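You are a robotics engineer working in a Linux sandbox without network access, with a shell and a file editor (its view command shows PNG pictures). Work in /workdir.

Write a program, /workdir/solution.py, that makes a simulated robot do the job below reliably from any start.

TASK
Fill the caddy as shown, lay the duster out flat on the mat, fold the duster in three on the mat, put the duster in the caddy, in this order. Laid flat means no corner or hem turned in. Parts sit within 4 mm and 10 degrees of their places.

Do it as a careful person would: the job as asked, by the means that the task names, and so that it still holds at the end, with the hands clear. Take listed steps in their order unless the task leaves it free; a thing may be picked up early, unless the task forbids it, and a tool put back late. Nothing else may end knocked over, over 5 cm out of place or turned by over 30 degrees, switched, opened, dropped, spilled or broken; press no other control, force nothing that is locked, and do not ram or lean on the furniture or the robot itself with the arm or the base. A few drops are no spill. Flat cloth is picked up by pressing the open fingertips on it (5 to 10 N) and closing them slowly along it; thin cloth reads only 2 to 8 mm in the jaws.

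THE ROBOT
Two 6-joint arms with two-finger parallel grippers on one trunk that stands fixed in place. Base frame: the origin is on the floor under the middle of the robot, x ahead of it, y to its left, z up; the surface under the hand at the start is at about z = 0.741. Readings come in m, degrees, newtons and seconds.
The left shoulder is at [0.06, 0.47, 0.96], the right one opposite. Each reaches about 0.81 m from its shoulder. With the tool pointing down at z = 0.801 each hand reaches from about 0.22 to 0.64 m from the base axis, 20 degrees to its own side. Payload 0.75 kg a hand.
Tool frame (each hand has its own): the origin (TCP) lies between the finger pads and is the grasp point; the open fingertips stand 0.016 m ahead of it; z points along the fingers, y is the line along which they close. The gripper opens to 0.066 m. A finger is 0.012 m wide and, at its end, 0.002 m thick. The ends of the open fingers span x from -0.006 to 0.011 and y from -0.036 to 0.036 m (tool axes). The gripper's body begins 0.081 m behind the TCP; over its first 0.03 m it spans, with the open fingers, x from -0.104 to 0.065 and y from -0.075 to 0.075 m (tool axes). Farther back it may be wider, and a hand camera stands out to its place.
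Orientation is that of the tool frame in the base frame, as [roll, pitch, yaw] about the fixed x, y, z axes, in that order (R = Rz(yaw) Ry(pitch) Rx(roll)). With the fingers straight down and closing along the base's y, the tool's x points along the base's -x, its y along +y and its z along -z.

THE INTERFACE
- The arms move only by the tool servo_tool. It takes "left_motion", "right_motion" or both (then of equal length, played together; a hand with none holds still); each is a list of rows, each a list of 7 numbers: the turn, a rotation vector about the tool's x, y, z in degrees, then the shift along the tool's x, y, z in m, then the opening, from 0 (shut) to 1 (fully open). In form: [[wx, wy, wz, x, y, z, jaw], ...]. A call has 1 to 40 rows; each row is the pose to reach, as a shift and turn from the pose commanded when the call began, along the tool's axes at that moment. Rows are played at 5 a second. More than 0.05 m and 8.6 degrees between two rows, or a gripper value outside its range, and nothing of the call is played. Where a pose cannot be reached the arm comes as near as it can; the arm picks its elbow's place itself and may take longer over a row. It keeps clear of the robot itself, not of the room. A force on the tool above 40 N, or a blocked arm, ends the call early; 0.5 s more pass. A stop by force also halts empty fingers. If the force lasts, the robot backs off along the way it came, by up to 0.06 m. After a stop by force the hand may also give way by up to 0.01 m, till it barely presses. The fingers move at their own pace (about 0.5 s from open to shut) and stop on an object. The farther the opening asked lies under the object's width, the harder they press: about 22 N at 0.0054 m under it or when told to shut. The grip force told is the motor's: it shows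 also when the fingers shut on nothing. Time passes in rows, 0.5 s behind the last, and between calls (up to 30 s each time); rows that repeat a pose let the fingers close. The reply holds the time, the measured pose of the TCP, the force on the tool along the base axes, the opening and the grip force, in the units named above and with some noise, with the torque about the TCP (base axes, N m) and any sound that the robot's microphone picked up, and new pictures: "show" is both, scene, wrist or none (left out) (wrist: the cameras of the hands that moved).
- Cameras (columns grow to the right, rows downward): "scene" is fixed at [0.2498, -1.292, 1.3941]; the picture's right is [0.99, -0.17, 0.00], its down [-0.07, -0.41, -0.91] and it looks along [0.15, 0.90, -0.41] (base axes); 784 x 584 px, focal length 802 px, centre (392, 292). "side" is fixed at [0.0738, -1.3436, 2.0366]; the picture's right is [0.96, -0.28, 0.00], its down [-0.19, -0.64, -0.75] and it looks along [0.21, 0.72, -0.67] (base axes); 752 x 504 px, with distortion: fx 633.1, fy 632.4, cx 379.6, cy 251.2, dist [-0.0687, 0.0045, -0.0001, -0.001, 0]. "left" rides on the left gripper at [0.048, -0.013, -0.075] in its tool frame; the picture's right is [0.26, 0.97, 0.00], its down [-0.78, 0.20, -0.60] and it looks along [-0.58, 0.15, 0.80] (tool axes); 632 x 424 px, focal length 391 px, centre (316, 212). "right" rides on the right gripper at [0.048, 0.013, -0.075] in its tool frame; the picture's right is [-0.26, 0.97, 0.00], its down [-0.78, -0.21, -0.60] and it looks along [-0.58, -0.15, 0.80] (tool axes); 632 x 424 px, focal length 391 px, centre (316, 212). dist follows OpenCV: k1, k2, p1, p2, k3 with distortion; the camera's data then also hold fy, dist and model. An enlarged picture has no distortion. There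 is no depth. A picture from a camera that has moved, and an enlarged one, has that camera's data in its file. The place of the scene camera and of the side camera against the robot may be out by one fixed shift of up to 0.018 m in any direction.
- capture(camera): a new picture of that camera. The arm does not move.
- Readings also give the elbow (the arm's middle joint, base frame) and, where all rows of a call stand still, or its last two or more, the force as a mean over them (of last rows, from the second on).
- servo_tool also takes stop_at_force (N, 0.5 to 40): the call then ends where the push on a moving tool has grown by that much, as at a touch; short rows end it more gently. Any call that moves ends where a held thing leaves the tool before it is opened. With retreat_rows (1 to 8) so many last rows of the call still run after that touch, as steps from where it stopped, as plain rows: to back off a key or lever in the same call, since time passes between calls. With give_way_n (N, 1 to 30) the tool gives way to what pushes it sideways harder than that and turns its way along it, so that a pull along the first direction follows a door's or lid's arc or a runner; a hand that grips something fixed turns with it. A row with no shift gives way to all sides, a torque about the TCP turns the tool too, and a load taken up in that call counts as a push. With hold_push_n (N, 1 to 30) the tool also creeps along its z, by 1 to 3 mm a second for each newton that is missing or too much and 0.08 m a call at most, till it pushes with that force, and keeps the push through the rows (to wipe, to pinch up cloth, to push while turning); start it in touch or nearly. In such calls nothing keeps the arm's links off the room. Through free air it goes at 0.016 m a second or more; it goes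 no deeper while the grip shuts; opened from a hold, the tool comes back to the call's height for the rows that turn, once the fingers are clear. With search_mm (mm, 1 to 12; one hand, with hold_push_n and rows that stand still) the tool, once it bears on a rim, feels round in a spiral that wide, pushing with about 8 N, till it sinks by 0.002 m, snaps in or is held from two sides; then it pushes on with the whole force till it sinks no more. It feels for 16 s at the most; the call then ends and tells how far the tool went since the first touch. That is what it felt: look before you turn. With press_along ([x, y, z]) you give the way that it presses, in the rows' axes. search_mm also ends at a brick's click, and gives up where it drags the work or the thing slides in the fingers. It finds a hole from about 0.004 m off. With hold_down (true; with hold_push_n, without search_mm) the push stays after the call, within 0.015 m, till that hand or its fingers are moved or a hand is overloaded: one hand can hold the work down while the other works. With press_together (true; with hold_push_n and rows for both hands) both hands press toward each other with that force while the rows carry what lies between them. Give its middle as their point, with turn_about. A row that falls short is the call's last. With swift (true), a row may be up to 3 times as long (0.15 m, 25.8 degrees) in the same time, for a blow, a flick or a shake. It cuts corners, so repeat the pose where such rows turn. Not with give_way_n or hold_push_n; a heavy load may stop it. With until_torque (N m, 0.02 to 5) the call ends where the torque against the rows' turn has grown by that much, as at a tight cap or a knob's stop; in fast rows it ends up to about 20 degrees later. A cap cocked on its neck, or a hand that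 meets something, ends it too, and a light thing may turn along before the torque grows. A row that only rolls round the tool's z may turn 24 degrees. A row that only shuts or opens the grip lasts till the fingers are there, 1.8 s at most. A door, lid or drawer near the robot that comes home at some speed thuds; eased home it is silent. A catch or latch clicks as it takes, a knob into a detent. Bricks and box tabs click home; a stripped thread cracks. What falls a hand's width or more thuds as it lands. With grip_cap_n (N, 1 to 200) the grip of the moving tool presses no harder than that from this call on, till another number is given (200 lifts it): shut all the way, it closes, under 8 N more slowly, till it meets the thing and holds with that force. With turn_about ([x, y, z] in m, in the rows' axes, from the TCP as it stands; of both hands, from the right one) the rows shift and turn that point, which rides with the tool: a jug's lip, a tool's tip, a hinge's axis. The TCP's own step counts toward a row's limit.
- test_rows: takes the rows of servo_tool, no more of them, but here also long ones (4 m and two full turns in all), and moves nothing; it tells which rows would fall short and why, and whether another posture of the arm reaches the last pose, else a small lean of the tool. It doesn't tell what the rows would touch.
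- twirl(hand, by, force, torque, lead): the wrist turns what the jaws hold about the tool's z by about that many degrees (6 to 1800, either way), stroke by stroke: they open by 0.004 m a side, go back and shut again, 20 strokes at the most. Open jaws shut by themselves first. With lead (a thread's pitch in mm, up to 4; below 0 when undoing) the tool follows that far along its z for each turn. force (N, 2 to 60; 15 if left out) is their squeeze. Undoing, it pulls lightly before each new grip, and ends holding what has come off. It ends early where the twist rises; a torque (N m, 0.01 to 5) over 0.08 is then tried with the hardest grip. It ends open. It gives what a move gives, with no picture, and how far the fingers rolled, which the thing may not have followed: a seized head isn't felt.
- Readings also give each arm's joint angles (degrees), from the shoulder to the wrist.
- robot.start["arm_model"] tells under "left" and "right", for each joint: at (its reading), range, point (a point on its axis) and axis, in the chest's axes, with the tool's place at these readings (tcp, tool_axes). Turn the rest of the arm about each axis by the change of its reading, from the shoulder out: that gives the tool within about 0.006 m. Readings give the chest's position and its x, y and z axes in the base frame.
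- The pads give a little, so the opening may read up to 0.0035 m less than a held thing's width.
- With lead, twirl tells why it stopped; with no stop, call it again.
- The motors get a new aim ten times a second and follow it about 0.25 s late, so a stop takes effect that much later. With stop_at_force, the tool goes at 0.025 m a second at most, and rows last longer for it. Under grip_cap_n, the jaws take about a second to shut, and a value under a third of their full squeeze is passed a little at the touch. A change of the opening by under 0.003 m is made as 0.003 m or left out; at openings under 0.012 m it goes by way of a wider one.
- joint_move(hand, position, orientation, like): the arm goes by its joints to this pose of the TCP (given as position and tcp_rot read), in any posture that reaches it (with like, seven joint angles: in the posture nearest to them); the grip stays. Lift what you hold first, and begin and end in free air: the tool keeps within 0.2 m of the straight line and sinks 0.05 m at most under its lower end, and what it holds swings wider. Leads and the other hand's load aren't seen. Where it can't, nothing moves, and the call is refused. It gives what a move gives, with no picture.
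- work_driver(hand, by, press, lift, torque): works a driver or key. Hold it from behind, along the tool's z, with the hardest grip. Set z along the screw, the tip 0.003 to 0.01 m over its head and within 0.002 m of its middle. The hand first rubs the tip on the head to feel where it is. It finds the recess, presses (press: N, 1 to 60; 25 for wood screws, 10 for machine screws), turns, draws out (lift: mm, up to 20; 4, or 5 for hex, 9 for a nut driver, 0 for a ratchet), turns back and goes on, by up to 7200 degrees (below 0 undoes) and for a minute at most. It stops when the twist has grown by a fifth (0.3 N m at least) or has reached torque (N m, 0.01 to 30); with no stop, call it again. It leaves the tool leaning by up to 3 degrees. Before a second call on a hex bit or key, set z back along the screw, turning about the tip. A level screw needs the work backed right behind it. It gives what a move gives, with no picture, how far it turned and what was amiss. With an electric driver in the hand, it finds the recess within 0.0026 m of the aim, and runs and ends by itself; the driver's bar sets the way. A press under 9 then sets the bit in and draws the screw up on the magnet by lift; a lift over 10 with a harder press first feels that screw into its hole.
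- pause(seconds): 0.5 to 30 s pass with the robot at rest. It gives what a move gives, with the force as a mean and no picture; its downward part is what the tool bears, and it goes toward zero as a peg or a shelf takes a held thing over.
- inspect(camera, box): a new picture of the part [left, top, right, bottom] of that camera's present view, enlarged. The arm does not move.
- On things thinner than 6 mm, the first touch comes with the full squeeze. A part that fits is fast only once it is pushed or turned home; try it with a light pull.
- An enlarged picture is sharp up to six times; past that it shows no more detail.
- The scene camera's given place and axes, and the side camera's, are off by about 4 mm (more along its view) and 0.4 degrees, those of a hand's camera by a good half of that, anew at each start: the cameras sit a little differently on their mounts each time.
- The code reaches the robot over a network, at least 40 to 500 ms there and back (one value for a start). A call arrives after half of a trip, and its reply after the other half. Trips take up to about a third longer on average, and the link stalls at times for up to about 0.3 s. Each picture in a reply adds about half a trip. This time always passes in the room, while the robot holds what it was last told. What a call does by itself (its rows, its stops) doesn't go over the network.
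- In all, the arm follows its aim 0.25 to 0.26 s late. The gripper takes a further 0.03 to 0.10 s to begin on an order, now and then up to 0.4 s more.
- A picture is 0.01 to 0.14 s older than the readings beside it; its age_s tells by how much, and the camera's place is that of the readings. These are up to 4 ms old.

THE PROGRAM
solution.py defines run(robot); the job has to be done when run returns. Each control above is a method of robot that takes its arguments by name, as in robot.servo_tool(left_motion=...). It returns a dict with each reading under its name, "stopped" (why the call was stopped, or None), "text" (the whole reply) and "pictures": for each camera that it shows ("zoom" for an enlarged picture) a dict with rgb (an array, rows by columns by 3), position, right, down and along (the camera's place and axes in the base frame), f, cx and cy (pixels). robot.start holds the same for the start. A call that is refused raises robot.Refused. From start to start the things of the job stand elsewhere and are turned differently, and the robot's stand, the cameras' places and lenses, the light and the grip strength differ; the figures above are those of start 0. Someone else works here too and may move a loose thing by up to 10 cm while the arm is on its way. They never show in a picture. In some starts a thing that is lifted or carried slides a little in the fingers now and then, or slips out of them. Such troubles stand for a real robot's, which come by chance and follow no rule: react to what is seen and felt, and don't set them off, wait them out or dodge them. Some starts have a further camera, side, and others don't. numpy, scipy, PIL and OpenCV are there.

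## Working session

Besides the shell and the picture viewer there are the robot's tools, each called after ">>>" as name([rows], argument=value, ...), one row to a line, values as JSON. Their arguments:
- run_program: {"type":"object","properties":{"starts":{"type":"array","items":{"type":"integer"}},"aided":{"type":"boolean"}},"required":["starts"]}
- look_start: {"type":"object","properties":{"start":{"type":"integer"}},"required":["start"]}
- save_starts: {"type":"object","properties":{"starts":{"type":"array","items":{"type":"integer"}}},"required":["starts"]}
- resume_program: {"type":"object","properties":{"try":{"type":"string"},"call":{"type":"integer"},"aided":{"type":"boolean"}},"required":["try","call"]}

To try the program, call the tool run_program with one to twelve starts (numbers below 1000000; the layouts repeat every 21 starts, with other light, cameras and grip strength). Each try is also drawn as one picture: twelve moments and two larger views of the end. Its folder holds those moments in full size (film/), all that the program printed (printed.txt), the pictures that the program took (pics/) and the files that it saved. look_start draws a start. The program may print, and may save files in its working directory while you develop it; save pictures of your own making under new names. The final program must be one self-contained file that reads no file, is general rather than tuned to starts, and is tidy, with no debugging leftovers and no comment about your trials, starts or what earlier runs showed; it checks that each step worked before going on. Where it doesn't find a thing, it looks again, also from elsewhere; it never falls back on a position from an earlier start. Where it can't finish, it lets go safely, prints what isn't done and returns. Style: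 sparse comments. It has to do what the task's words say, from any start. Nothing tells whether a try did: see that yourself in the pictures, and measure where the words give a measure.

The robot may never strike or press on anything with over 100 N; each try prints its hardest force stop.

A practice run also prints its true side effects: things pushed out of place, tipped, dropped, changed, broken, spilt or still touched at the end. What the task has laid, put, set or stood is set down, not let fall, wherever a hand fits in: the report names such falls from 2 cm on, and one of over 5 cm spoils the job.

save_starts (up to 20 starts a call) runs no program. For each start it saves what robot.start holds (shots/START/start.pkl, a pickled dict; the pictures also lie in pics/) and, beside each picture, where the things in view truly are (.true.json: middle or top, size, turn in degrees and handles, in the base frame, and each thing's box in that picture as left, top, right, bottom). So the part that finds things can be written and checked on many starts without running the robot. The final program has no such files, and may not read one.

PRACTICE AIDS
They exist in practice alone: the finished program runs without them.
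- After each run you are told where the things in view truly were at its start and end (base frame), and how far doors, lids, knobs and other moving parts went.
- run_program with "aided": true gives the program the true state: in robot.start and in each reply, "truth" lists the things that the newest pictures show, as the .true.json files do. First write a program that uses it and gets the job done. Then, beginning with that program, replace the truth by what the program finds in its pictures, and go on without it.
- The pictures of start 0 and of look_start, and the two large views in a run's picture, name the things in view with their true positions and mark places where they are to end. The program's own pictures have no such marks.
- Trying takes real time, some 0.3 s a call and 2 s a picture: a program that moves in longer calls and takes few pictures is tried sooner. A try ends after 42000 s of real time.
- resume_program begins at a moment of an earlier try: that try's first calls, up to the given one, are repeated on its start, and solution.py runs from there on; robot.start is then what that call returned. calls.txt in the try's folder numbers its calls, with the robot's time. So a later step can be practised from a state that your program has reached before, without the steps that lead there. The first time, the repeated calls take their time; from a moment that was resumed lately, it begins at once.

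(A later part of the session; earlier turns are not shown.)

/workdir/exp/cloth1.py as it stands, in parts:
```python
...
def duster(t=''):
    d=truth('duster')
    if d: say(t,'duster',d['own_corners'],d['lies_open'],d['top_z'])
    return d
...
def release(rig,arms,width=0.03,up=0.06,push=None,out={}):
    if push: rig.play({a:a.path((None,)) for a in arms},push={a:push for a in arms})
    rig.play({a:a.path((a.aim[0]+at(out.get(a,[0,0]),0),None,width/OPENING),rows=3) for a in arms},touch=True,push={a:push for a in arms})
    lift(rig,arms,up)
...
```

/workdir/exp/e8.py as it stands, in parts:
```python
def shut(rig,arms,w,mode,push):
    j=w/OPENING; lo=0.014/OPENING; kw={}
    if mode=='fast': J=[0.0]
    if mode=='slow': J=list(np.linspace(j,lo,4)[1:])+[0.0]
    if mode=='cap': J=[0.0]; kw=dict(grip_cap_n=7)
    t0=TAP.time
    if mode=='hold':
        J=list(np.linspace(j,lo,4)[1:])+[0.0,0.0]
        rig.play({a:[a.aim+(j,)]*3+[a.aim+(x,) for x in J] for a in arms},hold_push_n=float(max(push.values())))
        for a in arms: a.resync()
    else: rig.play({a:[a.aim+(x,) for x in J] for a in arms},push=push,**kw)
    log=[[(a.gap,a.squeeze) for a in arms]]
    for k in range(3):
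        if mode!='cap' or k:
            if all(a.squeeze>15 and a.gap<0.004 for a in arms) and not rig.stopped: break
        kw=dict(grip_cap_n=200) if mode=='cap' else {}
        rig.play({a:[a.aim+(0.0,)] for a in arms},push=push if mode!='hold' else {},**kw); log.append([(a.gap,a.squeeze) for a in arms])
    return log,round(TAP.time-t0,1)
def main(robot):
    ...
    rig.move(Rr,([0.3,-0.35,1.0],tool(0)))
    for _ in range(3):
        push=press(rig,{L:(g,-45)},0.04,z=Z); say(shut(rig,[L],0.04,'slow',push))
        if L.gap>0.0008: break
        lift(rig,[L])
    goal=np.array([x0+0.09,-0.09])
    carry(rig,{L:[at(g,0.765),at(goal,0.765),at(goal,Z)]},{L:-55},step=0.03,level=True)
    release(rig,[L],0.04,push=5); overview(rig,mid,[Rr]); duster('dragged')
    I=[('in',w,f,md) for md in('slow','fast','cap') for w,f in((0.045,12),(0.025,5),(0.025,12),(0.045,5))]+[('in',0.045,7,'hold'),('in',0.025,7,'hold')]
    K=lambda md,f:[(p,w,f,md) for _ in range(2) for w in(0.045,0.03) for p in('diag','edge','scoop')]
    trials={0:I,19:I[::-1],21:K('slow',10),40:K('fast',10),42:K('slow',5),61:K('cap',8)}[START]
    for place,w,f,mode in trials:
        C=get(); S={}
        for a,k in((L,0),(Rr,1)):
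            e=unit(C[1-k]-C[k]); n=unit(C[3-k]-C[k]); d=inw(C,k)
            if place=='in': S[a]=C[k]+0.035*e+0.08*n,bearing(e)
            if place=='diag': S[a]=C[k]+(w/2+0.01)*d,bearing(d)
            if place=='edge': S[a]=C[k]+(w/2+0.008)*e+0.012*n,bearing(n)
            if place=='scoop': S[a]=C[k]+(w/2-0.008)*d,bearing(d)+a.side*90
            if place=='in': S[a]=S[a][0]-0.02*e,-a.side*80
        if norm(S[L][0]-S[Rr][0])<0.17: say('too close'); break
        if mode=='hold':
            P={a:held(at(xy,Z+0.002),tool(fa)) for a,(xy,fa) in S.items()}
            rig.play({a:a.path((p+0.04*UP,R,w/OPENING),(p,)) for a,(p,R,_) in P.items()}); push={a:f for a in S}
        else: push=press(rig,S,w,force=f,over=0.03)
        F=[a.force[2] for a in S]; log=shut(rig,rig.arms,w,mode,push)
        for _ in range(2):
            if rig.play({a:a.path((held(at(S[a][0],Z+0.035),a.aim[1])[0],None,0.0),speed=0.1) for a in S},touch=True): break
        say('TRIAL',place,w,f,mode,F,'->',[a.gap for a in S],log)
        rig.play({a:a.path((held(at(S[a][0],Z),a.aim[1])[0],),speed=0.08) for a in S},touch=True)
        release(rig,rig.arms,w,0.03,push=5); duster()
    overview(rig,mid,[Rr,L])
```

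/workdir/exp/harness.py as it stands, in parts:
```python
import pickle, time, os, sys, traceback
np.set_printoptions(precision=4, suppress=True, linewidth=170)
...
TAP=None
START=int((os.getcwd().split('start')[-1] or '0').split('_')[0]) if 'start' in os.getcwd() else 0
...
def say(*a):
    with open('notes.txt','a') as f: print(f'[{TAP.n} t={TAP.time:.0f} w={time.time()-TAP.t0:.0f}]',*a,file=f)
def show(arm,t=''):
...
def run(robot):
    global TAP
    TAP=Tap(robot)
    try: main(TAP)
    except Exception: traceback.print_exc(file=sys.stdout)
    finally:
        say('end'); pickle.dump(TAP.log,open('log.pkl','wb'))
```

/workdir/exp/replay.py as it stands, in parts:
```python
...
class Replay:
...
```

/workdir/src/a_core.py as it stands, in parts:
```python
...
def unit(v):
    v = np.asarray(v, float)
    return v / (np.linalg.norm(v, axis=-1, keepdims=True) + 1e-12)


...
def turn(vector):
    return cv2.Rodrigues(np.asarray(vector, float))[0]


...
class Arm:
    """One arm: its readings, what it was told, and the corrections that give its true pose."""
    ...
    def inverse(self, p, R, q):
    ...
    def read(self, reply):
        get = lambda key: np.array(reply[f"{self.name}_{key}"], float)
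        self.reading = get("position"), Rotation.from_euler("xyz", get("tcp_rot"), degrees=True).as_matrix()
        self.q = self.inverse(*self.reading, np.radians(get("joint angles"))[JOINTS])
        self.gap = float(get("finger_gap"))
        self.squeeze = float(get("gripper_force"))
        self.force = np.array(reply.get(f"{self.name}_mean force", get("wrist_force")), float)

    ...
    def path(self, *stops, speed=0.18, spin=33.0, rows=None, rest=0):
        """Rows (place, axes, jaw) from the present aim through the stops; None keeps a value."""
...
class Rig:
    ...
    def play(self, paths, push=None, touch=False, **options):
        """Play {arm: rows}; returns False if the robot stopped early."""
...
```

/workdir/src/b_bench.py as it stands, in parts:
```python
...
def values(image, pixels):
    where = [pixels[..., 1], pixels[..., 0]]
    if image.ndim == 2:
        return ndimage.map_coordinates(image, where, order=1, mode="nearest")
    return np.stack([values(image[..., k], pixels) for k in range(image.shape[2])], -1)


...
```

>>> run_program(starts=[0,19,21,40,42,61], aided=true)

```text
start 0: the program ran to its end; ended at 77 s after 56 calls; force stops 0; side effects: care cloth is still touched; picture: runs/011_start0/film.png
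truly, at the start (base frame, m): caddy middle [0.471, -0.412, 0.755], turned -93.0 degrees; beeswax tin middle [0.324, 0.375, 0.757], turned -14.0 degrees; cork rubbing block middle [0.424, 0.381, 0.758], turned 55.0 degrees; pale filler stick middle [0.43, 0.326, 0.765], turned -123.0 degrees; dark filler stick middle [0.293, 0.109, 0.765], turned 13.0 degrees; small oil bottle middle [0.322, 0.284, 0.781], turned -58.0 degrees; duster middle [0.59, 0.303, 0.742], its own corners [[0.45, 0.453, 0.74], [0.44, 0.173, 0.744], [0.722, 0.158, 0.741], [0.733, 0.436, 0.743]], 100% lying open; mat top [0.49, -0.035, 0.743], turned -90.0 degrees; caddy top [0.469, -0.444, 0.746], turned -93.0 degrees
truly, at the end (base frame, m): caddy middle [0.471, -0.412, 0.755], turned -93.0 degrees; beeswax tin middle [0.324, 0.375, 0.757], turned -14.0 degrees; cork rubbing block middle [0.403, 0.362, 0.758], turned 22.0 degrees; pale filler stick middle [0.43, 0.326, 0.765], turned -123.0 degrees; dark filler stick middle [0.293, 0.109, 0.765], turned 13.0 degrees; small oil bottle middle [0.322, 0.284, 0.781], turned -58.0 degrees; duster middle [0.478, 0.031, 0.745], its own corners [[0.325, 0.122, 0.746], [0.435, -0.113, 0.744], [0.641, -0.053, 0.744], [0.535, 0.207, 0.744]], 79% lying open; mat top [0.49, -0.035, 0.743], turned -90.0 degrees; caddy top [0.469, -0.444, 0.746], turned -93.0 degrees; leaflet middle [0.814, -0.283, 0.873], turned -85.0 degrees; leaflet middle [0.819, 0.17, 0.873], turned -90.0 degrees
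solution.py:710: RuntimeWarning: invalid value encountered in arccos
  say('press',[(a.name,round(push[a],1),a.force.round(1),((a.pose[0]-a.aim[0])*1e3).round(1),round(np.degrees(np.arccos(-a.aim[1][2,2])))) for a in P])
Traceback (most recent call last):
  File "solution.py", line 673, in run
    try: main(TAP)
         ~~~~^^^^^
  File "solution.py", line 818, in main
    else: push=press(rig,S,w,force=f,over=0.03)
               ~~~~~^^^^^^^^^^^^^^^^^^^^^^^^^^^
  File "solution.py", line 710, in press
    say('press',[(a.name,round(push[a],1),a.force.round(1),((a.pose[0]-a.aim[0])*1e3).round(1),round(np.degrees(np.arccos(-a.aim[1][2,2])))) for a in P])
                                                                                               ~~~~~^^^^^^^^^^^^^^^^^^^^^^^^^^^^^^^^^^^^^^^
ValueError: cannot convert float NaN to integer

start 19: the program ran to its end; ended at 26 s after 23 calls; force stops 0; side effects: care cloth is still touched; picture: runs/011_start19/film.png
truly, at the start (base frame, m): caddy middle [0.525, -0.418, 0.755], turned -90.0 degrees; beeswax tin middle [0.372, 0.385, 0.757], turned 88.0 degrees; cork rubbing block middle [0.409, 0.317, 0.758], turned 162.0 degrees; pale filler stick middle [0.292, 0.088, 0.765], turned -67.0 degrees; dark filler stick middle [0.307, 0.228, 0.765], turned 31.0 degrees; small oil bottle middle [0.351, 0.305, 0.781], turned 4.0 degrees; duster middle [0.579, 0.309, 0.741], its own corners [[0.44, 0.455, 0.74], [0.43, 0.176, 0.744], [0.714, 0.167, 0.741], [0.718, 0.447, 0.741]], 100% lying open; mat top [0.49, -0.035, 0.743], turned -90.0 degrees; caddy top [0.525, -0.45, 0.746], turned -90.0 degrees
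truly, at the end (base frame, m): caddy middle [0.525, -0.418, 0.755], turned -90.0 degrees; beeswax tin middle [0.372, 0.385, 0.757], turned 88.0 degrees; cork rubbing block middle [0.409, 0.317, 0.758], turned 162.0 degrees; pale filler stick middle [0.292, 0.088, 0.765], turned -67.0 degrees; dark filler stick middle [0.307, 0.228, 0.765], turned 31.0 degrees; small oil bottle middle [0.351, 0.305, 0.781], turned 4.0 degrees; duster middle [0.579, 0.309, 0.741], its own corners [[0.44, 0.455, 0.74], [0.431, 0.176, 0.744], [0.714, 0.167, 0.741], [0.718, 0.447, 0.741]], 100% lying open; mat top [0.49, -0.035, 0.743], turned -90.0 degrees; caddy top [0.525, -0.45, 0.746], turned -90.0 degrees; leaflet middle [0.819, 0.17, 0.873], turned -90.0 degrees; forked post middle [0.38, -0.611, 0.75], turned 0.0 degrees; model slat middle [0.548, -0.55, 0.745], turned 0.0 degrees; crest rail middle [0.548, -0.606, 0.747], turned 0.0 degrees
solution.py:710: RuntimeWarning: invalid value encountered in arccos
  say('press',[(a.name,round(push[a],1),a.force.round(1),((a.pose[0]-a.aim[0])*1e3).round(1),round(np.degrees(np.arccos(-a.aim[1][2,2])))) for a in P])
Traceback (most recent call last):
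  File "solution.py", line 673, in run
    try: main(TAP)
         ~~~~^^^^^
  File "solution.py", line 796, in main
    push=press(rig,{L:(g,-45)},0.04,z=Z); say(shut(rig,[L],0.04,'slow',push))
  File "solution.py", line 710, in press
    say('press',[(a.name,round(push[a],1),a.force.round(1),((a.pose[0]-a.aim[0])*1e3).round(1),round(np.degrees(np.arccos(-a.aim[1][2,2])))) for a in P])
                                                                                               ~~~~~^^^^^^^^^^^^^^^^^^^^^^^^^^^^^^^^^^^^^^^
ValueError: cannot convert float NaN to integer

start 21: the program ran to its end; ended at 75 s after 47 calls; force stops 0; side effects: care cloth is still touched; picture: runs/011_start21/film.png
truly, at the start (base frame, m): caddy middle [0.471, -0.412, 0.755], turned -93.0 degrees; beeswax tin middle [0.324, 0.375, 0.757], turned -14.0 degrees; cork rubbing block middle [0.424, 0.381, 0.758], turned 55.0 degrees; pale filler stick middle [0.43, 0.326, 0.765], turned -123.0 degrees; dark filler stick middle [0.293, 0.109, 0.765], turned 13.0 degrees; small oil bottle middle [0.322, 0.284, 0.781], turned -58.0 degrees; duster middle [0.59, 0.303, 0.742], its own corners [[0.45, 0.453, 0.74], [0.44, 0.173, 0.744], [0.722, 0.158, 0.741], [0.733, 0.436, 0.743]], 100% lying open; mat top [0.49, -0.035, 0.743], turned -90.0 degrees; caddy top [0.469, -0.444, 0.746], turned -93.0 degrees
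truly, at the end (base frame, m): caddy middle [0.471, -0.412, 0.755], turned -93.0 degrees; beeswax tin middle [0.324, 0.375, 0.757], turned -14.0 degrees; cork rubbing block middle [0.405, 0.363, 0.758], turned 21.0 degrees; pale filler stick middle [0.43, 0.326, 0.765], turned -123.0 degrees; dark filler stick middle [0.293, 0.109, 0.765], turned 13.0 degrees; small oil bottle middle [0.322, 0.284, 0.781], turned -58.0 degrees; duster middle [0.478, 0.042, 0.745], its own corners [[0.298, 0.116, 0.743], [0.403, -0.123, 0.743], [0.654, -0.034, 0.744], [0.542, 0.223, 0.744]], 97% lying open; mat top [0.49, -0.035, 0.743], turned -90.0 degrees; caddy top [0.469, -0.444, 0.746], turned -93.0 degrees; leaflet middle [0.814, -0.283, 0.873], turned -85.0 degrees
solution.py:710: RuntimeWarning: invalid value encountered in arccos
  say('press',[(a.name,round(push[a],1),a.force.round(1),((a.pose[0]-a.aim[0])*1e3).round(1),round(np.degrees(np.arccos(-a.aim[1][2,2])))) for a in P])
Traceback (most recent call last):
  File "solution.py", line 673, in run
    try: main(TAP)
         ~~~~^^^^^
  File "solution.py", line 818, in main
    else: push=press(rig,S,w,force=f,over=0.03)
               ~~~~~^^^^^^^^^^^^^^^^^^^^^^^^^^^
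  File "solution.py", line 710, in press
    say('press',[(a.name,round(push[a],1),a.force.round(1),((a.pose[0]-a.aim[0])*1e3).round(1),round(np.degrees(np.arccos(-a.aim[1][2,2])))) for a in P])
                                                                                               ~~~~~^^^^^^^^^^^^^^^^^^^^^^^^^^^^^^^^^^^^^^^
ValueError: cannot convert float NaN to integer

start 40: the program ran to its end; ended at 68 s after 49 calls; force stops 0; side effects: care cloth is still touched; picture: runs/011_start40/film.png
truly, at the start (base frame, m): caddy middle [0.525, -0.418, 0.755], turned -90.0 degrees; beeswax tin middle [0.372, 0.385, 0.757], turned 88.0 degrees; cork rubbing block middle [0.409, 0.317, 0.758], turned 162.0 degrees; pale filler stick middle [0.292, 0.088, 0.765], turned -67.0 degrees; dark filler stick middle [0.307, 0.228, 0.765], turned 31.0 degrees; small oil bottle middle [0.351, 0.305, 0.781], turned 4.0 degrees; duster middle [0.579, 0.309, 0.741], its own corners [[0.44, 0.455, 0.74], [0.43, 0.176, 0.744], [0.713, 0.167, 0.741], [0.718, 0.447, 0.741]], 100% lying open; mat top [0.49, -0.035, 0.743], turned -90.0 degrees; caddy top [0.525, -0.45, 0.746], turned -90.0 degrees
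truly, at the end (base frame, m): caddy middle [0.525, -0.418, 0.755], turned -90.0 degrees; beeswax tin middle [0.372, 0.385, 0.757], turned 88.0 degrees; cork rubbing block middle [0.409, 0.316, 0.758], turned 161.0 degrees; pale filler stick middle [0.292, 0.088, 0.765], turned -67.0 degrees; dark filler stick middle [0.307, 0.228, 0.765], turned 31.0 degrees; small oil bottle middle [0.351, 0.305, 0.781], turned 4.0 degrees; duster middle [0.476, 0.037, 0.745], its own corners [[0.315, 0.118, 0.743], [0.395, -0.125, 0.743], [0.643, -0.05, 0.744], [0.547, 0.215, 0.744]], 90% lying open; mat top [0.49, -0.035, 0.743], turned -90.0 degrees; caddy top [0.525, -0.45, 0.746], turned -90.0 degrees
solution.py:710: RuntimeWarning: invalid value encountered in arccos
  say('press',[(a.name,round(push[a],1),a.force.round(1),((a.pose[0]-a.aim[0])*1e3).round(1),round(np.degrees(np.arccos(-a.aim[1][2,2])))) for a in P])
Traceback (most recent call last):
  File "solution.py", line 673, in run
    try: main(TAP)
         ~~~~^^^^^
  File "solution.py", line 818, in main
    else: push=press(rig,S,w,force=f,over=0.03)
               ~~~~~^^^^^^^^^^^^^^^^^^^^^^^^^^^
  File "solution.py", line 710, in press
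    say('press',[(a.name,round(push[a],1),a.force.round(1),((a.pose[0]-a.aim[0])*1e3).round(1),round(np.degrees(np.arccos(-a.aim[1][2,2])))) for a in P])
                                                                                               ~~~~~^^^^^^^^^^^^^^^^^^^^^^^^^^^^^^^^^^^^^^^
ValueError: cannot convert float NaN to integer

start 42: the program ran to its end; ended at 26 s after 23 calls; force stops 0; side effects: care cloth is still touched; picture: runs/011_start42/film.png
truly, at the start (base frame, m): caddy middle [0.471, -0.412, 0.755], turned -93.0 degrees; beeswax tin middle [0.324, 0.375, 0.757], turned -14.0 degrees; cork rubbing block middle [0.424, 0.381, 0.758], turned 55.0 degrees; pale filler stick middle [0.43, 0.326, 0.765], turned -123.0 degrees; dark filler stick middle [0.293, 0.109, 0.765], turned 13.0 degrees; small oil bottle middle [0.322, 0.284, 0.781], turned -58.0 degrees; duster middle [0.59, 0.303, 0.742], its own corners [[0.45, 0.453, 0.74], [0.44, 0.173, 0.744], [0.722, 0.158, 0.741], [0.733, 0.436, 0.743]], 100% lying open; mat top [0.49, -0.035, 0.743], turned -90.0 degrees; caddy top [0.469, -0.444, 0.746], turned -93.0 degrees
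truly, at the end (base frame, m): caddy middle [0.471, -0.412, 0.755], turned -93.0 degrees; beeswax tin middle [0.324, 0.375, 0.757], turned -14.0 degrees; cork rubbing block middle [0.424, 0.381, 0.758], turned 55.0 degrees; pale filler stick middle [0.43, 0.326, 0.765], turned -123.0 degrees; dark filler stick middle [0.293, 0.109, 0.765], turned 13.0 degrees; small oil bottle middle [0.322, 0.284, 0.781], turned -58.0 degrees; duster middle [0.59, 0.302, 0.742], its own corners [[0.45, 0.453, 0.74], [0.44, 0.173, 0.743], [0.722, 0.158, 0.741], [0.733, 0.436, 0.743]], 100% lying open; mat top [0.49, -0.035, 0.743], turned -90.0 degrees; caddy top [0.469, -0.444, 0.746], turned -93.0 degrees; leaflet middle [0.819, 0.17, 0.873], turned -90.0 degrees; forked post middle [0.38, -0.611, 0.75], turned 0.0 degrees; model slat middle [0.548, -0.55, 0.745], turned 0.0 degrees; crest rail middle [0.548, -0.606, 0.747], turned 0.0 degrees; model leg middle [0.36, -0.717, 0.768], turned -93.0 degrees
solution.py:710: RuntimeWarning: invalid value encountered in arccos
  say('press',[(a.name,round(push[a],1),a.force.round(1),((a.pose[0]-a.aim[0])*1e3).round(1),round(np.degrees(np.arccos(-a.aim[1][2,2])))) for a in P])
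Traceback (most recent call last):
  File "solution.py", line 673, in run
    try: main(TAP)
         ~~~~^^^^^
  File "solution.py", line 796, in main
    push=press(rig,{L:(g,-45)},0.04,z=Z); say(shut(rig,[L],0.04,'slow',push))
  File "solution.py", line 710, in press
    say('press',[(a.name,round(push[a],1),a.force.round(1),((a.pose[0]-a.aim[0])*1e3).round(1),round(np.degrees(np.arccos(-a.aim[1][2,2])))) for a in P])
                                                                                               ~~~~~^^^^^^^^^^^^^^^^^^^^^^^^^^^^^^^^^^^^^^^
ValueError: cannot convert float NaN to integer

start 61: the program ran to its end; ended at 36 s after 23 calls; force stops 0; side effects: care cloth is still touched; picture: runs/011_start61/film.png
truly, at the start (base frame, m): caddy middle [0.525, -0.418, 0.755], turned -90.0 degrees; beeswax tin middle [0.372, 0.385, 0.757], turned 88.0 degrees; cork rubbing block middle [0.409, 0.317, 0.758], turned 162.0 degrees; pale filler stick middle [0.292, 0.088, 0.765], turned -67.0 degrees; dark filler stick middle [0.307, 0.228, 0.765], turned 31.0 degrees; small oil bottle middle [0.351, 0.305, 0.781], turned 4.0 degrees; duster middle [0.579, 0.309, 0.741], its own corners [[0.44, 0.455, 0.74], [0.43, 0.176, 0.744], [0.714, 0.167, 0.741], [0.718, 0.447, 0.741]], 100% lying open; mat top [0.49, -0.035, 0.743], turned -90.0 degrees; caddy top [0.525, -0.45, 0.746], turned -90.0 degrees
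truly, at the end (base frame, m): caddy middle [0.525, -0.418, 0.755], turned -90.0 degrees; beeswax tin middle [0.372, 0.385, 0.757], turned 88.0 degrees; cork rubbing block middle [0.409, 0.317, 0.758], turned 162.0 degrees; pale filler stick middle [0.292, 0.088, 0.765], turned -67.0 degrees; dark filler stick middle [0.307, 0.228, 0.765], turned 31.0 degrees; small oil bottle middle [0.351, 0.305, 0.781], turned 4.0 degrees; duster middle [0.579, 0.309, 0.741], its own corners [[0.44, 0.455, 0.74], [0.431, 0.176, 0.744], [0.714, 0.167, 0.741], [0.718, 0.447, 0.741]], 100% lying open; mat top [0.49, -0.035, 0.743], turned -90.0 degrees; caddy top [0.525, -0.45, 0.746], turned -90.0 degrees; leaflet middle [0.819, 0.17, 0.873], turned -90.0 degrees; forked post middle [0.38, -0.611, 0.75], turned 0.0 degrees; model slat middle [0.548, -0.55, 0.745], turned 0.0 degrees; crest rail middle [0.548, -0.606, 0.747], turned 0.0 degrees; model leg middle [0.36, -0.717, 0.768], turned -93.0 degrees
solution.py:710: RuntimeWarning: invalid value encountered in arccos
  say('press',[(a.name,round(push[a],1),a.force.round(1),((a.pose[0]-a.aim[0])*1e3).round(1),round(np.degrees(np.arccos(-a.aim[1][2,2])))) for a in P])
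Traceback (most recent call last):
  File "solution.py", line 673, in run
    try: main(TAP)
         ~~~~^^^^^
  File "solution.py", line 796, in main
    push=press(rig,{L:(g,-45)},0.04,z=Z); say(shut(rig,[L],0.04,'slow',push))
  File "solution.py", line 710, in press
    say('press',[(a.name,round(push[a],1),a.force.round(1),((a.pose[0]-a.aim[0])*1e3).round(1),round(np.degrees(np.arccos(-a.aim[1][2,2])))) for a in P])
                                                                                               ~~~~~^^^^^^^^^^^^^^^^^^^^^^^^^^^^^^^^^^^^^^^
ValueError: cannot convert float NaN to integer
```

```bash
cd /workdir && sed -i 's/round(np.degrees(np.arccos(-a.aim\[1\]\[2,2\])))/round(norm(posture(a.aim[1])[1]))/' exp/cloth1.py && python3 - <<'E'
s=open('/workdir/exp/harness.py').read()
s=s.replace("traceback.print_exc(file=sys.stdout)","say('CRASH',traceback.format_exc()[-900:]); print('crash')")
s=s.replace("print(f'[{TAP.n} t={TAP.time:.0f} w={time.time()-TAP.t0:.0f}]',*a,file=f)","print(f'[{TAP.n} t={TAP.time:.0f}]',re.sub(r'\\s+',' ',re.sub(r'np\\.(float|int)(64|32)|array','',' '.join(map(str,a)))).replace('( ','(').replace('[ ','['),file=f)").replace("import pickle,","import re, pickle,")
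open('/workdir/exp/harness.py','w').write(s)
E
grep -h -E "TRIAL|duster" runs/011_start{0,21,40}/notes.txt | sed -e 's/np.float64//g' | cut -c1-260
```

```text
[19 t=19 w=61] start duster [[0.45, 0.453, 0.74], [0.44, 0.173, 0.744], [0.722, 0.158, 0.741], [0.733, 0.436, 0.743]] 1.0 0.756
[34 t=46 w=246] dragged duster [[0.294, 0.123, 0.744], [0.399, -0.116, 0.744], [0.662, -0.03, 0.744], [0.556, 0.229, 0.744]] 1.0 0.755
[39 t=56 w=302] TRIAL in 0.045 12 slow [(15.9), (15.5)] -> [0.0018, 0.0018] ([[(0.0018, 21.9), (0.0021, 21.5)]], 2.0)
[43 t=62 w=357]  duster [[0.317, 0.133, 0.747], [0.415, -0.106, 0.744], [0.644, -0.042, 0.744], [0.537, 0.216, 0.744]] 0.84 0.766
[49 t=69 w=429] TRIAL in 0.025 5 slow [(9.4), (9.5)] -> [0.0, 0.0018] ([[(0.0, 17.4), (0.0018, 22.2)]], 2.6)
[53 t=75 w=489]  duster [[0.325, 0.122, 0.746], [0.435, -0.113, 0.744], [0.641, -0.053, 0.744], [0.535, 0.207, 0.744]] 0.79 0.765
[19 t=21 w=61] start duster [[0.45, 0.453, 0.74], [0.44, 0.173, 0.744], [0.722, 0.158, 0.741], [0.733, 0.436, 0.743]] 1.0 0.756
[33 t=50 w=261] dragged duster [[0.296, 0.123, 0.744], [0.4, -0.116, 0.744], [0.664, -0.03, 0.744], [0.559, 0.229, 0.744]] 1.0 0.755
[38 t=62 w=349] TRIAL diag 0.045 10 slow [(16.0), (13.8)] -> [0.0022, 0.0014] ([[(0.0022, 32.9), (0.0014, 33.3)]], 5.2)
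[42 t=68 w=408]  duster [[0.298, 0.118, 0.752], [0.403, -0.124, 0.75], [0.654, -0.034, 0.744], [0.542, 0.223, 0.744]] 0.97 0.757
[19 t=20 w=57] start duster [[0.44, 0.455, 0.74], [0.43, 0.176, 0.744], [0.713, 0.167, 0.741], [0.718, 0.447, 0.741]] 1.0 0.746
[31 t=39 w=175] dragged duster [[0.362, 0.148, 0.744], [0.387, -0.115, 0.746], [0.651, -0.042, 0.744], [0.549, 0.22, 0.744]] 0.87 0.766
[42 t=58 w=332] TRIAL diag 0.045 10 fast [(16.0), (14.0)] -> [0.0018, 0.0016] ([[(0.0055, 3.9), (0.0016, 33.1)], [(0.0055, 4.5), (0.0016, 32.9)], [(0.0055, 4.7), (0.0016, 33.1)], [(0.0055, 3.3), (0.0016, 33.5)]], 8.2)
[46 t=63 w=391]  duster [[0.314, 0.119, 0.744], [0.404, -0.124, 0.744], [0.643, -0.05, 0.744], [0.547, 0.215, 0.744]] 0.89 0.764
```

```bash
cd /workdir && python3 - <<'E'
s=open('exp/e8.py').read()
s=s.replace("""        rig.play({a:[a.aim+(0.0,)] for a in arms},push=push if mode!='hold' else {},**kw)""","""        rig.play({a:[a.aim+(0.0,)] for a in arms},push={a:push[a]-F0[0]*(0.6+0.4*k) for a in arms} if mode!='hold' else {},**kw)""")
s=s.replace("def shut(","F0=[11]\ndef shut(")
s=s.replace("        F=[a.force[2] for a in S];","        F0[0]=f; F=[a.force[2] for a in S];")
s=s.replace("for md in('slow','fast','cap') for w,f in((0.045,12),(0.025,5),(0.025,12),(0.045,5))]+[('in',0.045,7,'hold'),('in',0.025,7,'hold')]","for md in('fast','cap','hold') for w,f in((0.025,8),(0.04,5))]")
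s=s.replace("trials={0:I,19:I[::-1],21:K('slow',10),40:K('fast',10),42:K('slow',5),61:K('cap',8)}[START]","trials={0:K('hold',7),19:K('slow',16),21:K('slow',10),40:K('fast',10),42:K('slow',5),61:K('cap',8)}[START]")
s=s.replace("for _ in range(2) for w in(0.045,0.03) for p in('diag','edge','scoop')]","for w in(0.03,0.04,0.022) for p in('diag','scoop','edge')]")
s=s.replace("release(rig,rig.arms,w,0.03,push=5); duster()","release(rig,rig.arms,w,0.03,push=10,out={a:0.5*w*unit(C[k]-C[1-k])*(place=='edge')-0.5*w*inw(C,k)*(place=='scoop') for a,k in((L,0),(Rr,1))}); duster()")
open('exp/e8.py','w').write(s)
E
cat > exp/mock.py <<'E'
"""Kinematic stand-in for smoke tests: replays pictures of a logged run, obeys rows exactly."""
import sys,os,pickle,numpy as np,importlib.util,tempfile
sys.path.insert(0,'/workdir/exp'); from replay import Replay
from scipy.spatial.transform import Rotation as Rot
class Mock:
    class Refused(Exception): pass
    def __init__(s,d,n,M):
        s.R=Replay(d); s.start=s.R.start; s.n=n; s.M=M; s.last=s.start; s.pics=dict(s.start['pictures'])
        s.arms={k:M.Arm(k,s.start) for k in('left','right')}
    def __getattr__(s,name):
        def call(**kw):
            if s.R.i<s.n:
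                r=getattr(s.R,name)(**kw); s.pics.update(r['pictures'])
                if 'time' in r:
                    s.last=r
                    for a in s.arms.values(): a.read(r)
                return r
            r=dict(s.last,stopped=None,pictures={})
            if name in('capture','inspect'): return dict(r,pictures={kw['camera'] if name=='capture' else 'zoom':s.pics[kw['camera']]})
            for k,a in s.arms.items():
                rows=kw.get(k+'_motion')
                if rows:
                    assert len(rows)<=40 and np.isfinite(rows).all()
                    p,R=a.reading; x=np.array(rows[-1]); p,R=p+R@x[3:6],R@s.M.turn(np.radians(x[:3]))
                    q=a.q
                    for y in rows: q=a.inverse(a.reading[0]+a.reading[1]@y[3:6],a.reading[1]@s.M.turn(np.radians(y[:3])),q)
                    r[k+'_position']=p; r[k+'_tcp_rot']=Rot.from_matrix(R).as_euler('xyz',degrees=True); r[k+'_joint angles']=np.insert(np.degrees(q),2,0)
                    r[k+'_finger_gap']=max(0.002,x[6]*0.066); r[k+'_gripper_force']=25*(x[6]<0.01); r[k+'_wrist_force']=r[k+'_mean force']=[0,0,12]; a.read(r)
            r['time']=s.last['time']+0.7; s.last=r; return r
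        return call
if __name__=='__main__':
    d=os.path.abspath(sys.argv[1]); t='/tmp/mock/x_start'+(sys.argv[3] if len(sys.argv)>3 else d.split('start')[-1]); os.makedirs(t,exist_ok=True); os.chdir(t); open('notes.txt','w')
    spec=importlib.util.spec_from_file_location('solution','/workdir/solution.py'); M=importlib.util.module_from_spec(spec); sys.modules['solution']=M; spec.loader.exec_module(M)
    M.run(Mock(d,int(sys.argv[2]),M)); print(''.join(open('notes.txt').readlines()[-2:])[-1000:])
E
cat src/a_core.py src/b_bench.py exp/harness.py exp/cloth1.py exp/e8.py > solution.py; python3 exp/mock.py runs/011_start0 19; python3 exp/mock.py runs/011_start21 19
```

```text
crash
[34 t=29] CRASH Traceback (most recent call last): File "/workdir/solution.py", line 673, in run try: main(TAP) ~~~~^^^^^ File "/workdir/solution.py", line 818, in main rig.play({a:a.path((p+0.04*UP,R,w/OPENING),(p,)) for a,(p,R,_) in P.items()}); push={a:f for a in S} ~~~~~~~~^^^^^^^^^^^^^^^^^^^^^^^^^^^^^^^^^^^^^^^^^^^^^^^^^^^^^^^^^^^^^^^^^^^^^ File "/workdir/solution.py", line 325, in play if self.send(self.subdivide({arm: arm.commands(path, push.get(arm)) for arm, path in paths.items()}), **options): ~~~~~~~~~~~~^^^^^^^^^^^^^^^^^^^^^ File "/workdir/solution.py", line 216, in commands raise Failed(f"the {self.name} hand cannot reach {p.round(2)}") solution.Failed: the right hand cannot reach [0.39 0.01 0.96] 
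[34 t=29] end

crash
[34 t=31] CRASH Traceback (most recent call last): File "/workdir/solution.py", line 673, in run try: main(TAP) ~~~~^^^^^ File "/workdir/solution.py", line 819, in main else: push=press(rig,S,w,force=f,over=0.03) ~~~~~^^^^^^^^^^^^^^^^^^^^^^^^^^^ File "/workdir/solution.py", line 703, in press j=width/OPENING; P={a:held(at(xy,z),tool(f,lean(a,[at(xy,z),at(xy,z+over)],f))) for a,(xy,f) in spots.items()} ~~~~^^^^^^^^^^^^^^^^^^^^^^^^^^^^^^ File "/workdir/solution.py", line 693, in lean if l is None: raise Failed(f'out of reach {arm.name} {tips[0]}') ^^^^^^^^^^^^^^^^^^^^^^^^^^^^^^^^^^^^^^^^^^^^^^^^^^ solution.Failed: out of reach right [0.462 0.1874 0.745 ] 
[34 t=31] end
```

```bash
cd /workdir && python3 - <<'E'
s=open('exp/mock.py').read()
s=s.replace("            r=dict(s.last,stopped=None,pictures={})\n","            r=dict(s.last,stopped=None,pictures={}); s.k+=1\n            if s.k>8 and os.environ.get('TRUTH'): r['truth']=s.R.log[int(os.environ['TRUTH'])][2]['truth']\n").replace("s.n=n;","s.n=n; s.k=0;")
open('exp/mock.py','w').write(s)
E
TRUTH=34 python3 exp/mock.py runs/011_start0 19; TRUTH=33 python3 exp/mock.py runs/011_start21 19; TRUTH=33 python3 exp/mock.py runs/011_start21 19 61
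```

```text
[97 t=73]  duster [[0.294, 0.123, 0.744], [0.399, -0.116, 0.744], [0.662, -0.03, 0.744], [0.556, 0.229, 0.744]] 1.0 0.755
[100 t=74] end

[121 t=92]  duster [[0.296, 0.123, 0.744], [0.4, -0.116, 0.744], [0.664, -0.03, 0.744], [0.559, 0.229, 0.744]] 1.0 0.755
[124 t=93] end

[130 t=98]  duster [[0.296, 0.123, 0.744], [0.4, -0.116, 0.744], [0.664, -0.03, 0.744], [0.559, 0.229, 0.744]] 1.0 0.755
[133 t=99] end
```

>>> run_program(starts=[0,19,21,40,42,61], aided=true)

```text
start 0: the program ran to its end; ended at 196 s after 115 calls; force stops 0; side effects: none; picture: runs/012_start0/film.png
truly, at the start (base frame, m): caddy middle [0.471, -0.412, 0.755], turned -93.0 degrees; beeswax tin middle [0.324, 0.375, 0.757], turned -14.0 degrees; cork rubbing block middle [0.424, 0.381, 0.758], turned 55.0 degrees; pale filler stick middle [0.43, 0.326, 0.765], turned -123.0 degrees; dark filler stick middle [0.293, 0.109, 0.765], turned 13.0 degrees; small oil bottle middle [0.322, 0.284, 0.781], turned -58.0 degrees; duster middle [0.59, 0.303, 0.742], its own corners [[0.45, 0.453, 0.74], [0.44, 0.173, 0.744], [0.722, 0.158, 0.741], [0.733, 0.436, 0.743]], 100% lying open; mat top [0.49, -0.035, 0.743], turned -90.0 degrees; caddy top [0.469, -0.444, 0.746], turned -93.0 degrees
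truly, at the end (base frame, m): caddy middle [0.471, -0.412, 0.755], turned -93.0 degrees; beeswax tin middle [0.324, 0.375, 0.757], turned -14.0 degrees; cork rubbing block middle [0.401, 0.361, 0.758], turned 21.0 degrees; pale filler stick middle [0.396, 0.298, 0.748], turned -36.0 degrees; dark filler stick middle [0.16, 0.107, 0.054], turned 88.0 degrees; small oil bottle middle [0.322, 0.284, 0.781], turned -58.0 degrees; duster middle [0.368, 0.017, 0.738], its own corners [[0.278, 0.029, 0.631], [0.351, -0.137, 0.744], [0.553, -0.008, 0.744], [0.378, 0.208, 0.744]], 85% lying open; mat top [0.49, -0.035, 0.743], turned -90.0 degrees; caddy top [0.469, -0.444, 0.746], turned -93.0 degrees

start 19: the program ran to its end; ended at 218 s after 143 calls; force stops 0; side effects: none; picture: runs/012_start19/film.png
truly, at the start (base frame, m): caddy middle [0.525, -0.418, 0.755], turned -90.0 degrees; beeswax tin middle [0.372, 0.385, 0.757], turned 88.0 degrees; cork rubbing block middle [0.409, 0.317, 0.758], turned 162.0 degrees; pale filler stick middle [0.292, 0.088, 0.765], turned -67.0 degrees; dark filler stick middle [0.307, 0.228, 0.765], turned 31.0 degrees; small oil bottle middle [0.351, 0.305, 0.781], turned 4.0 degrees; duster middle [0.579, 0.309, 0.741], its own corners [[0.44, 0.455, 0.74], [0.43, 0.176, 0.744], [0.714, 0.167, 0.741], [0.718, 0.447, 0.741]], 100% lying open; mat top [0.49, -0.035, 0.743], turned -90.0 degrees; caddy top [0.525, -0.45, 0.746], turned -90.0 degrees
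truly, at the end (base frame, m): caddy middle [0.525, -0.418, 0.755], turned -90.0 degrees; beeswax tin middle [0.372, 0.385, 0.757], turned 88.0 degrees; cork rubbing block middle [0.401, 0.303, 0.758], turned 122.0 degrees; pale filler stick middle [0.209, 0.065, 0.054], turned 68.0 degrees; dark filler stick middle [0.307, 0.228, 0.765], turned 31.0 degrees; small oil bottle middle [0.351, 0.305, 0.781], turned 4.0 degrees; duster middle [0.414, 0.045, 0.744], its own corners [[0.27, 0.116, 0.723], [0.331, -0.129, 0.744], [0.592, -0.033, 0.744], [0.481, 0.225, 0.744]], 97% lying open; mat top [0.49, -0.035, 0.743], turned -90.0 degrees; caddy top [0.525, -0.45, 0.746], turned -90.0 degrees

start 21: the program ran to its end; ended at 245 s after 141 calls; force stops 0; side effects: care dark on the floor; picture: runs/012_start21/film.png
truly, at the start (base frame, m): caddy middle [0.471, -0.412, 0.755], turned -93.0 degrees; beeswax tin middle [0.324, 0.375, 0.757], turned -14.0 degrees; cork rubbing block middle [0.424, 0.381, 0.758], turned 55.0 degrees; pale filler stick middle [0.43, 0.326, 0.765], turned -123.0 degrees; dark filler stick middle [0.293, 0.109, 0.765], turned 13.0 degrees; small oil bottle middle [0.322, 0.284, 0.781], turned -58.0 degrees; duster middle [0.59, 0.303, 0.742], its own corners [[0.45, 0.453, 0.74], [0.44, 0.173, 0.744], [0.722, 0.158, 0.741], [0.733, 0.436, 0.743]], 100% lying open; mat top [0.49, -0.035, 0.743], turned -90.0 degrees; caddy top [0.469, -0.444, 0.746], turned -93.0 degrees
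truly, at the end (base frame, m): caddy middle [0.471, -0.412, 0.755], turned -93.0 degrees; beeswax tin middle [0.324, 0.375, 0.757], turned -14.0 degrees; cork rubbing block middle [0.419, 0.367, 0.758], turned 27.0 degrees; pale filler stick middle [0.43, 0.326, 0.765], turned -123.0 degrees; dark filler stick middle [0.143, 0.304, 0.008], turned 61.0 degrees; small oil bottle middle [0.322, 0.284, 0.781], turned -58.0 degrees; duster middle [0.426, 0.029, 0.745], its own corners [[0.32, 0.098, 0.744], [0.373, -0.149, 0.757], [0.609, -0.019, 0.744], [0.463, 0.219, 0.744]], 92% lying open; mat top [0.49, -0.035, 0.743], turned -90.0 degrees; caddy top [0.469, -0.444, 0.746], turned -93.0 degrees

start 40: the program ran to its end; ended at 230 s after 157 calls; force stops 0; side effects: none; picture: runs/012_start40/film.png
truly, at the start (base frame, m): caddy middle [0.525, -0.418, 0.755], turned -90.0 degrees; beeswax tin middle [0.372, 0.385, 0.757], turned 88.0 degrees; cork rubbing block middle [0.409, 0.317, 0.758], turned 162.0 degrees; pale filler stick middle [0.292, 0.088, 0.765], turned -67.0 degrees; dark filler stick middle [0.307, 0.228, 0.765], turned 31.0 degrees; small oil bottle middle [0.351, 0.305, 0.781], turned 4.0 degrees; duster middle [0.579, 0.309, 0.741], its own corners [[0.44, 0.455, 0.74], [0.43, 0.176, 0.744], [0.713, 0.167, 0.741], [0.718, 0.447, 0.741]], 100% lying open; mat top [0.49, -0.035, 0.743], turned -90.0 degrees; caddy top [0.525, -0.45, 0.746], turned -90.0 degrees
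truly, at the end (base frame, m): caddy middle [0.525, -0.418, 0.755], turned -90.0 degrees; beeswax tin middle [0.372, 0.385, 0.757], turned 88.0 degrees; cork rubbing block middle [0.405, 0.311, 0.758], turned 147.0 degrees; pale filler stick middle [0.292, 0.088, 0.765], turned -67.0 degrees; dark filler stick middle [0.307, 0.228, 0.765], turned 31.0 degrees; small oil bottle middle [0.351, 0.305, 0.781], turned 4.0 degrees; duster middle [0.416, 0.054, 0.745], its own corners [[0.335, 0.133, 0.744], [0.36, -0.125, 0.753], [0.595, -0.004, 0.744], [0.46, 0.239, 0.743]], 89% lying open; mat top [0.49, -0.035, 0.743], turned -90.0 degrees; caddy top [0.525, -0.45, 0.746], turned -90.0 degrees

start 42: the program ran to its end; ended at 221 s after 149 calls; force stops 0; side effects: none; picture: runs/012_start42/film.png
truly, at the start (base frame, m): caddy middle [0.471, -0.412, 0.755], turned -93.0 degrees; beeswax tin middle [0.324, 0.375, 0.757], turned -14.0 degrees; cork rubbing block middle [0.424, 0.381, 0.758], turned 55.0 degrees; pale filler stick middle [0.43, 0.326, 0.765], turned -123.0 degrees; dark filler stick middle [0.293, 0.109, 0.765], turned 13.0 degrees; small oil bottle middle [0.322, 0.284, 0.781], turned -58.0 degrees; duster middle [0.59, 0.303, 0.742], its own corners [[0.45, 0.453, 0.74], [0.44, 0.173, 0.744], [0.722, 0.158, 0.741], [0.733, 0.436, 0.743]], 100% lying open; mat top [0.49, -0.035, 0.743], turned -90.0 degrees; caddy top [0.469, -0.444, 0.746], turned -93.0 degrees
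truly, at the end (base frame, m): caddy middle [0.471, -0.412, 0.755], turned -93.0 degrees; beeswax tin middle [0.324, 0.375, 0.757], turned -14.0 degrees; cork rubbing block middle [0.399, 0.355, 0.758], turned 13.0 degrees; pale filler stick middle [0.43, 0.326, 0.765], turned -123.0 degrees; dark filler stick middle [0.166, 0.14, 0.054], turned -95.0 degrees; small oil bottle middle [0.322, 0.284, 0.781], turned -58.0 degrees; duster middle [0.41, 0.002, 0.742], its own corners [[0.256, 0.041, 0.684], [0.372, -0.181, 0.748], [0.595, -0.042, 0.744], [0.447, 0.194, 0.744]], 98% lying open; mat top [0.49, -0.035, 0.743], turned -90.0 degrees; caddy top [0.469, -0.444, 0.746], turned -93.0 degrees

start 61: the program ran to its end; ended at 274 s after 158 calls; force stops 0; side effects: none; picture: runs/012_start61/film.png
truly, at the start (base frame, m): caddy middle [0.525, -0.418, 0.755], turned -90.0 degrees; beeswax tin middle [0.372, 0.385, 0.757], turned 88.0 degrees; cork rubbing block middle [0.409, 0.317, 0.758], turned 162.0 degrees; pale filler stick middle [0.292, 0.088, 0.765], turned -67.0 degrees; dark filler stick middle [0.307, 0.228, 0.765], turned 31.0 degrees; small oil bottle middle [0.351, 0.305, 0.781], turned 4.0 degrees; duster middle [0.579, 0.309, 0.741], its own corners [[0.44, 0.455, 0.74], [0.43, 0.176, 0.744], [0.714, 0.167, 0.741], [0.718, 0.447, 0.741]], 100% lying open; mat top [0.49, -0.035, 0.743], turned -90.0 degrees; caddy top [0.525, -0.45, 0.746], turned -90.0 degrees
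truly, at the end (base frame, m): caddy middle [0.525, -0.418, 0.755], turned -90.0 degrees; beeswax tin middle [0.372, 0.385, 0.757], turned 88.0 degrees; cork rubbing block middle [0.406, 0.312, 0.758], turned 150.0 degrees; pale filler stick middle [0.151, 0.094, 0.054], turned -73.0 degrees; dark filler stick middle [0.307, 0.228, 0.765], turned 31.0 degrees; small oil bottle middle [0.351, 0.305, 0.781], turned 4.0 degrees; duster middle [0.375, 0.07, 0.739], its own corners [[0.277, 0.109, 0.643], [0.322, -0.119, 0.746], [0.558, 0.02, 0.744], [0.412, 0.26, 0.741]], 90% lying open; mat top [0.49, -0.035, 0.743], turned -90.0 degrees; caddy top [0.525, -0.45, 0.746], turned -90.0 degrees
```

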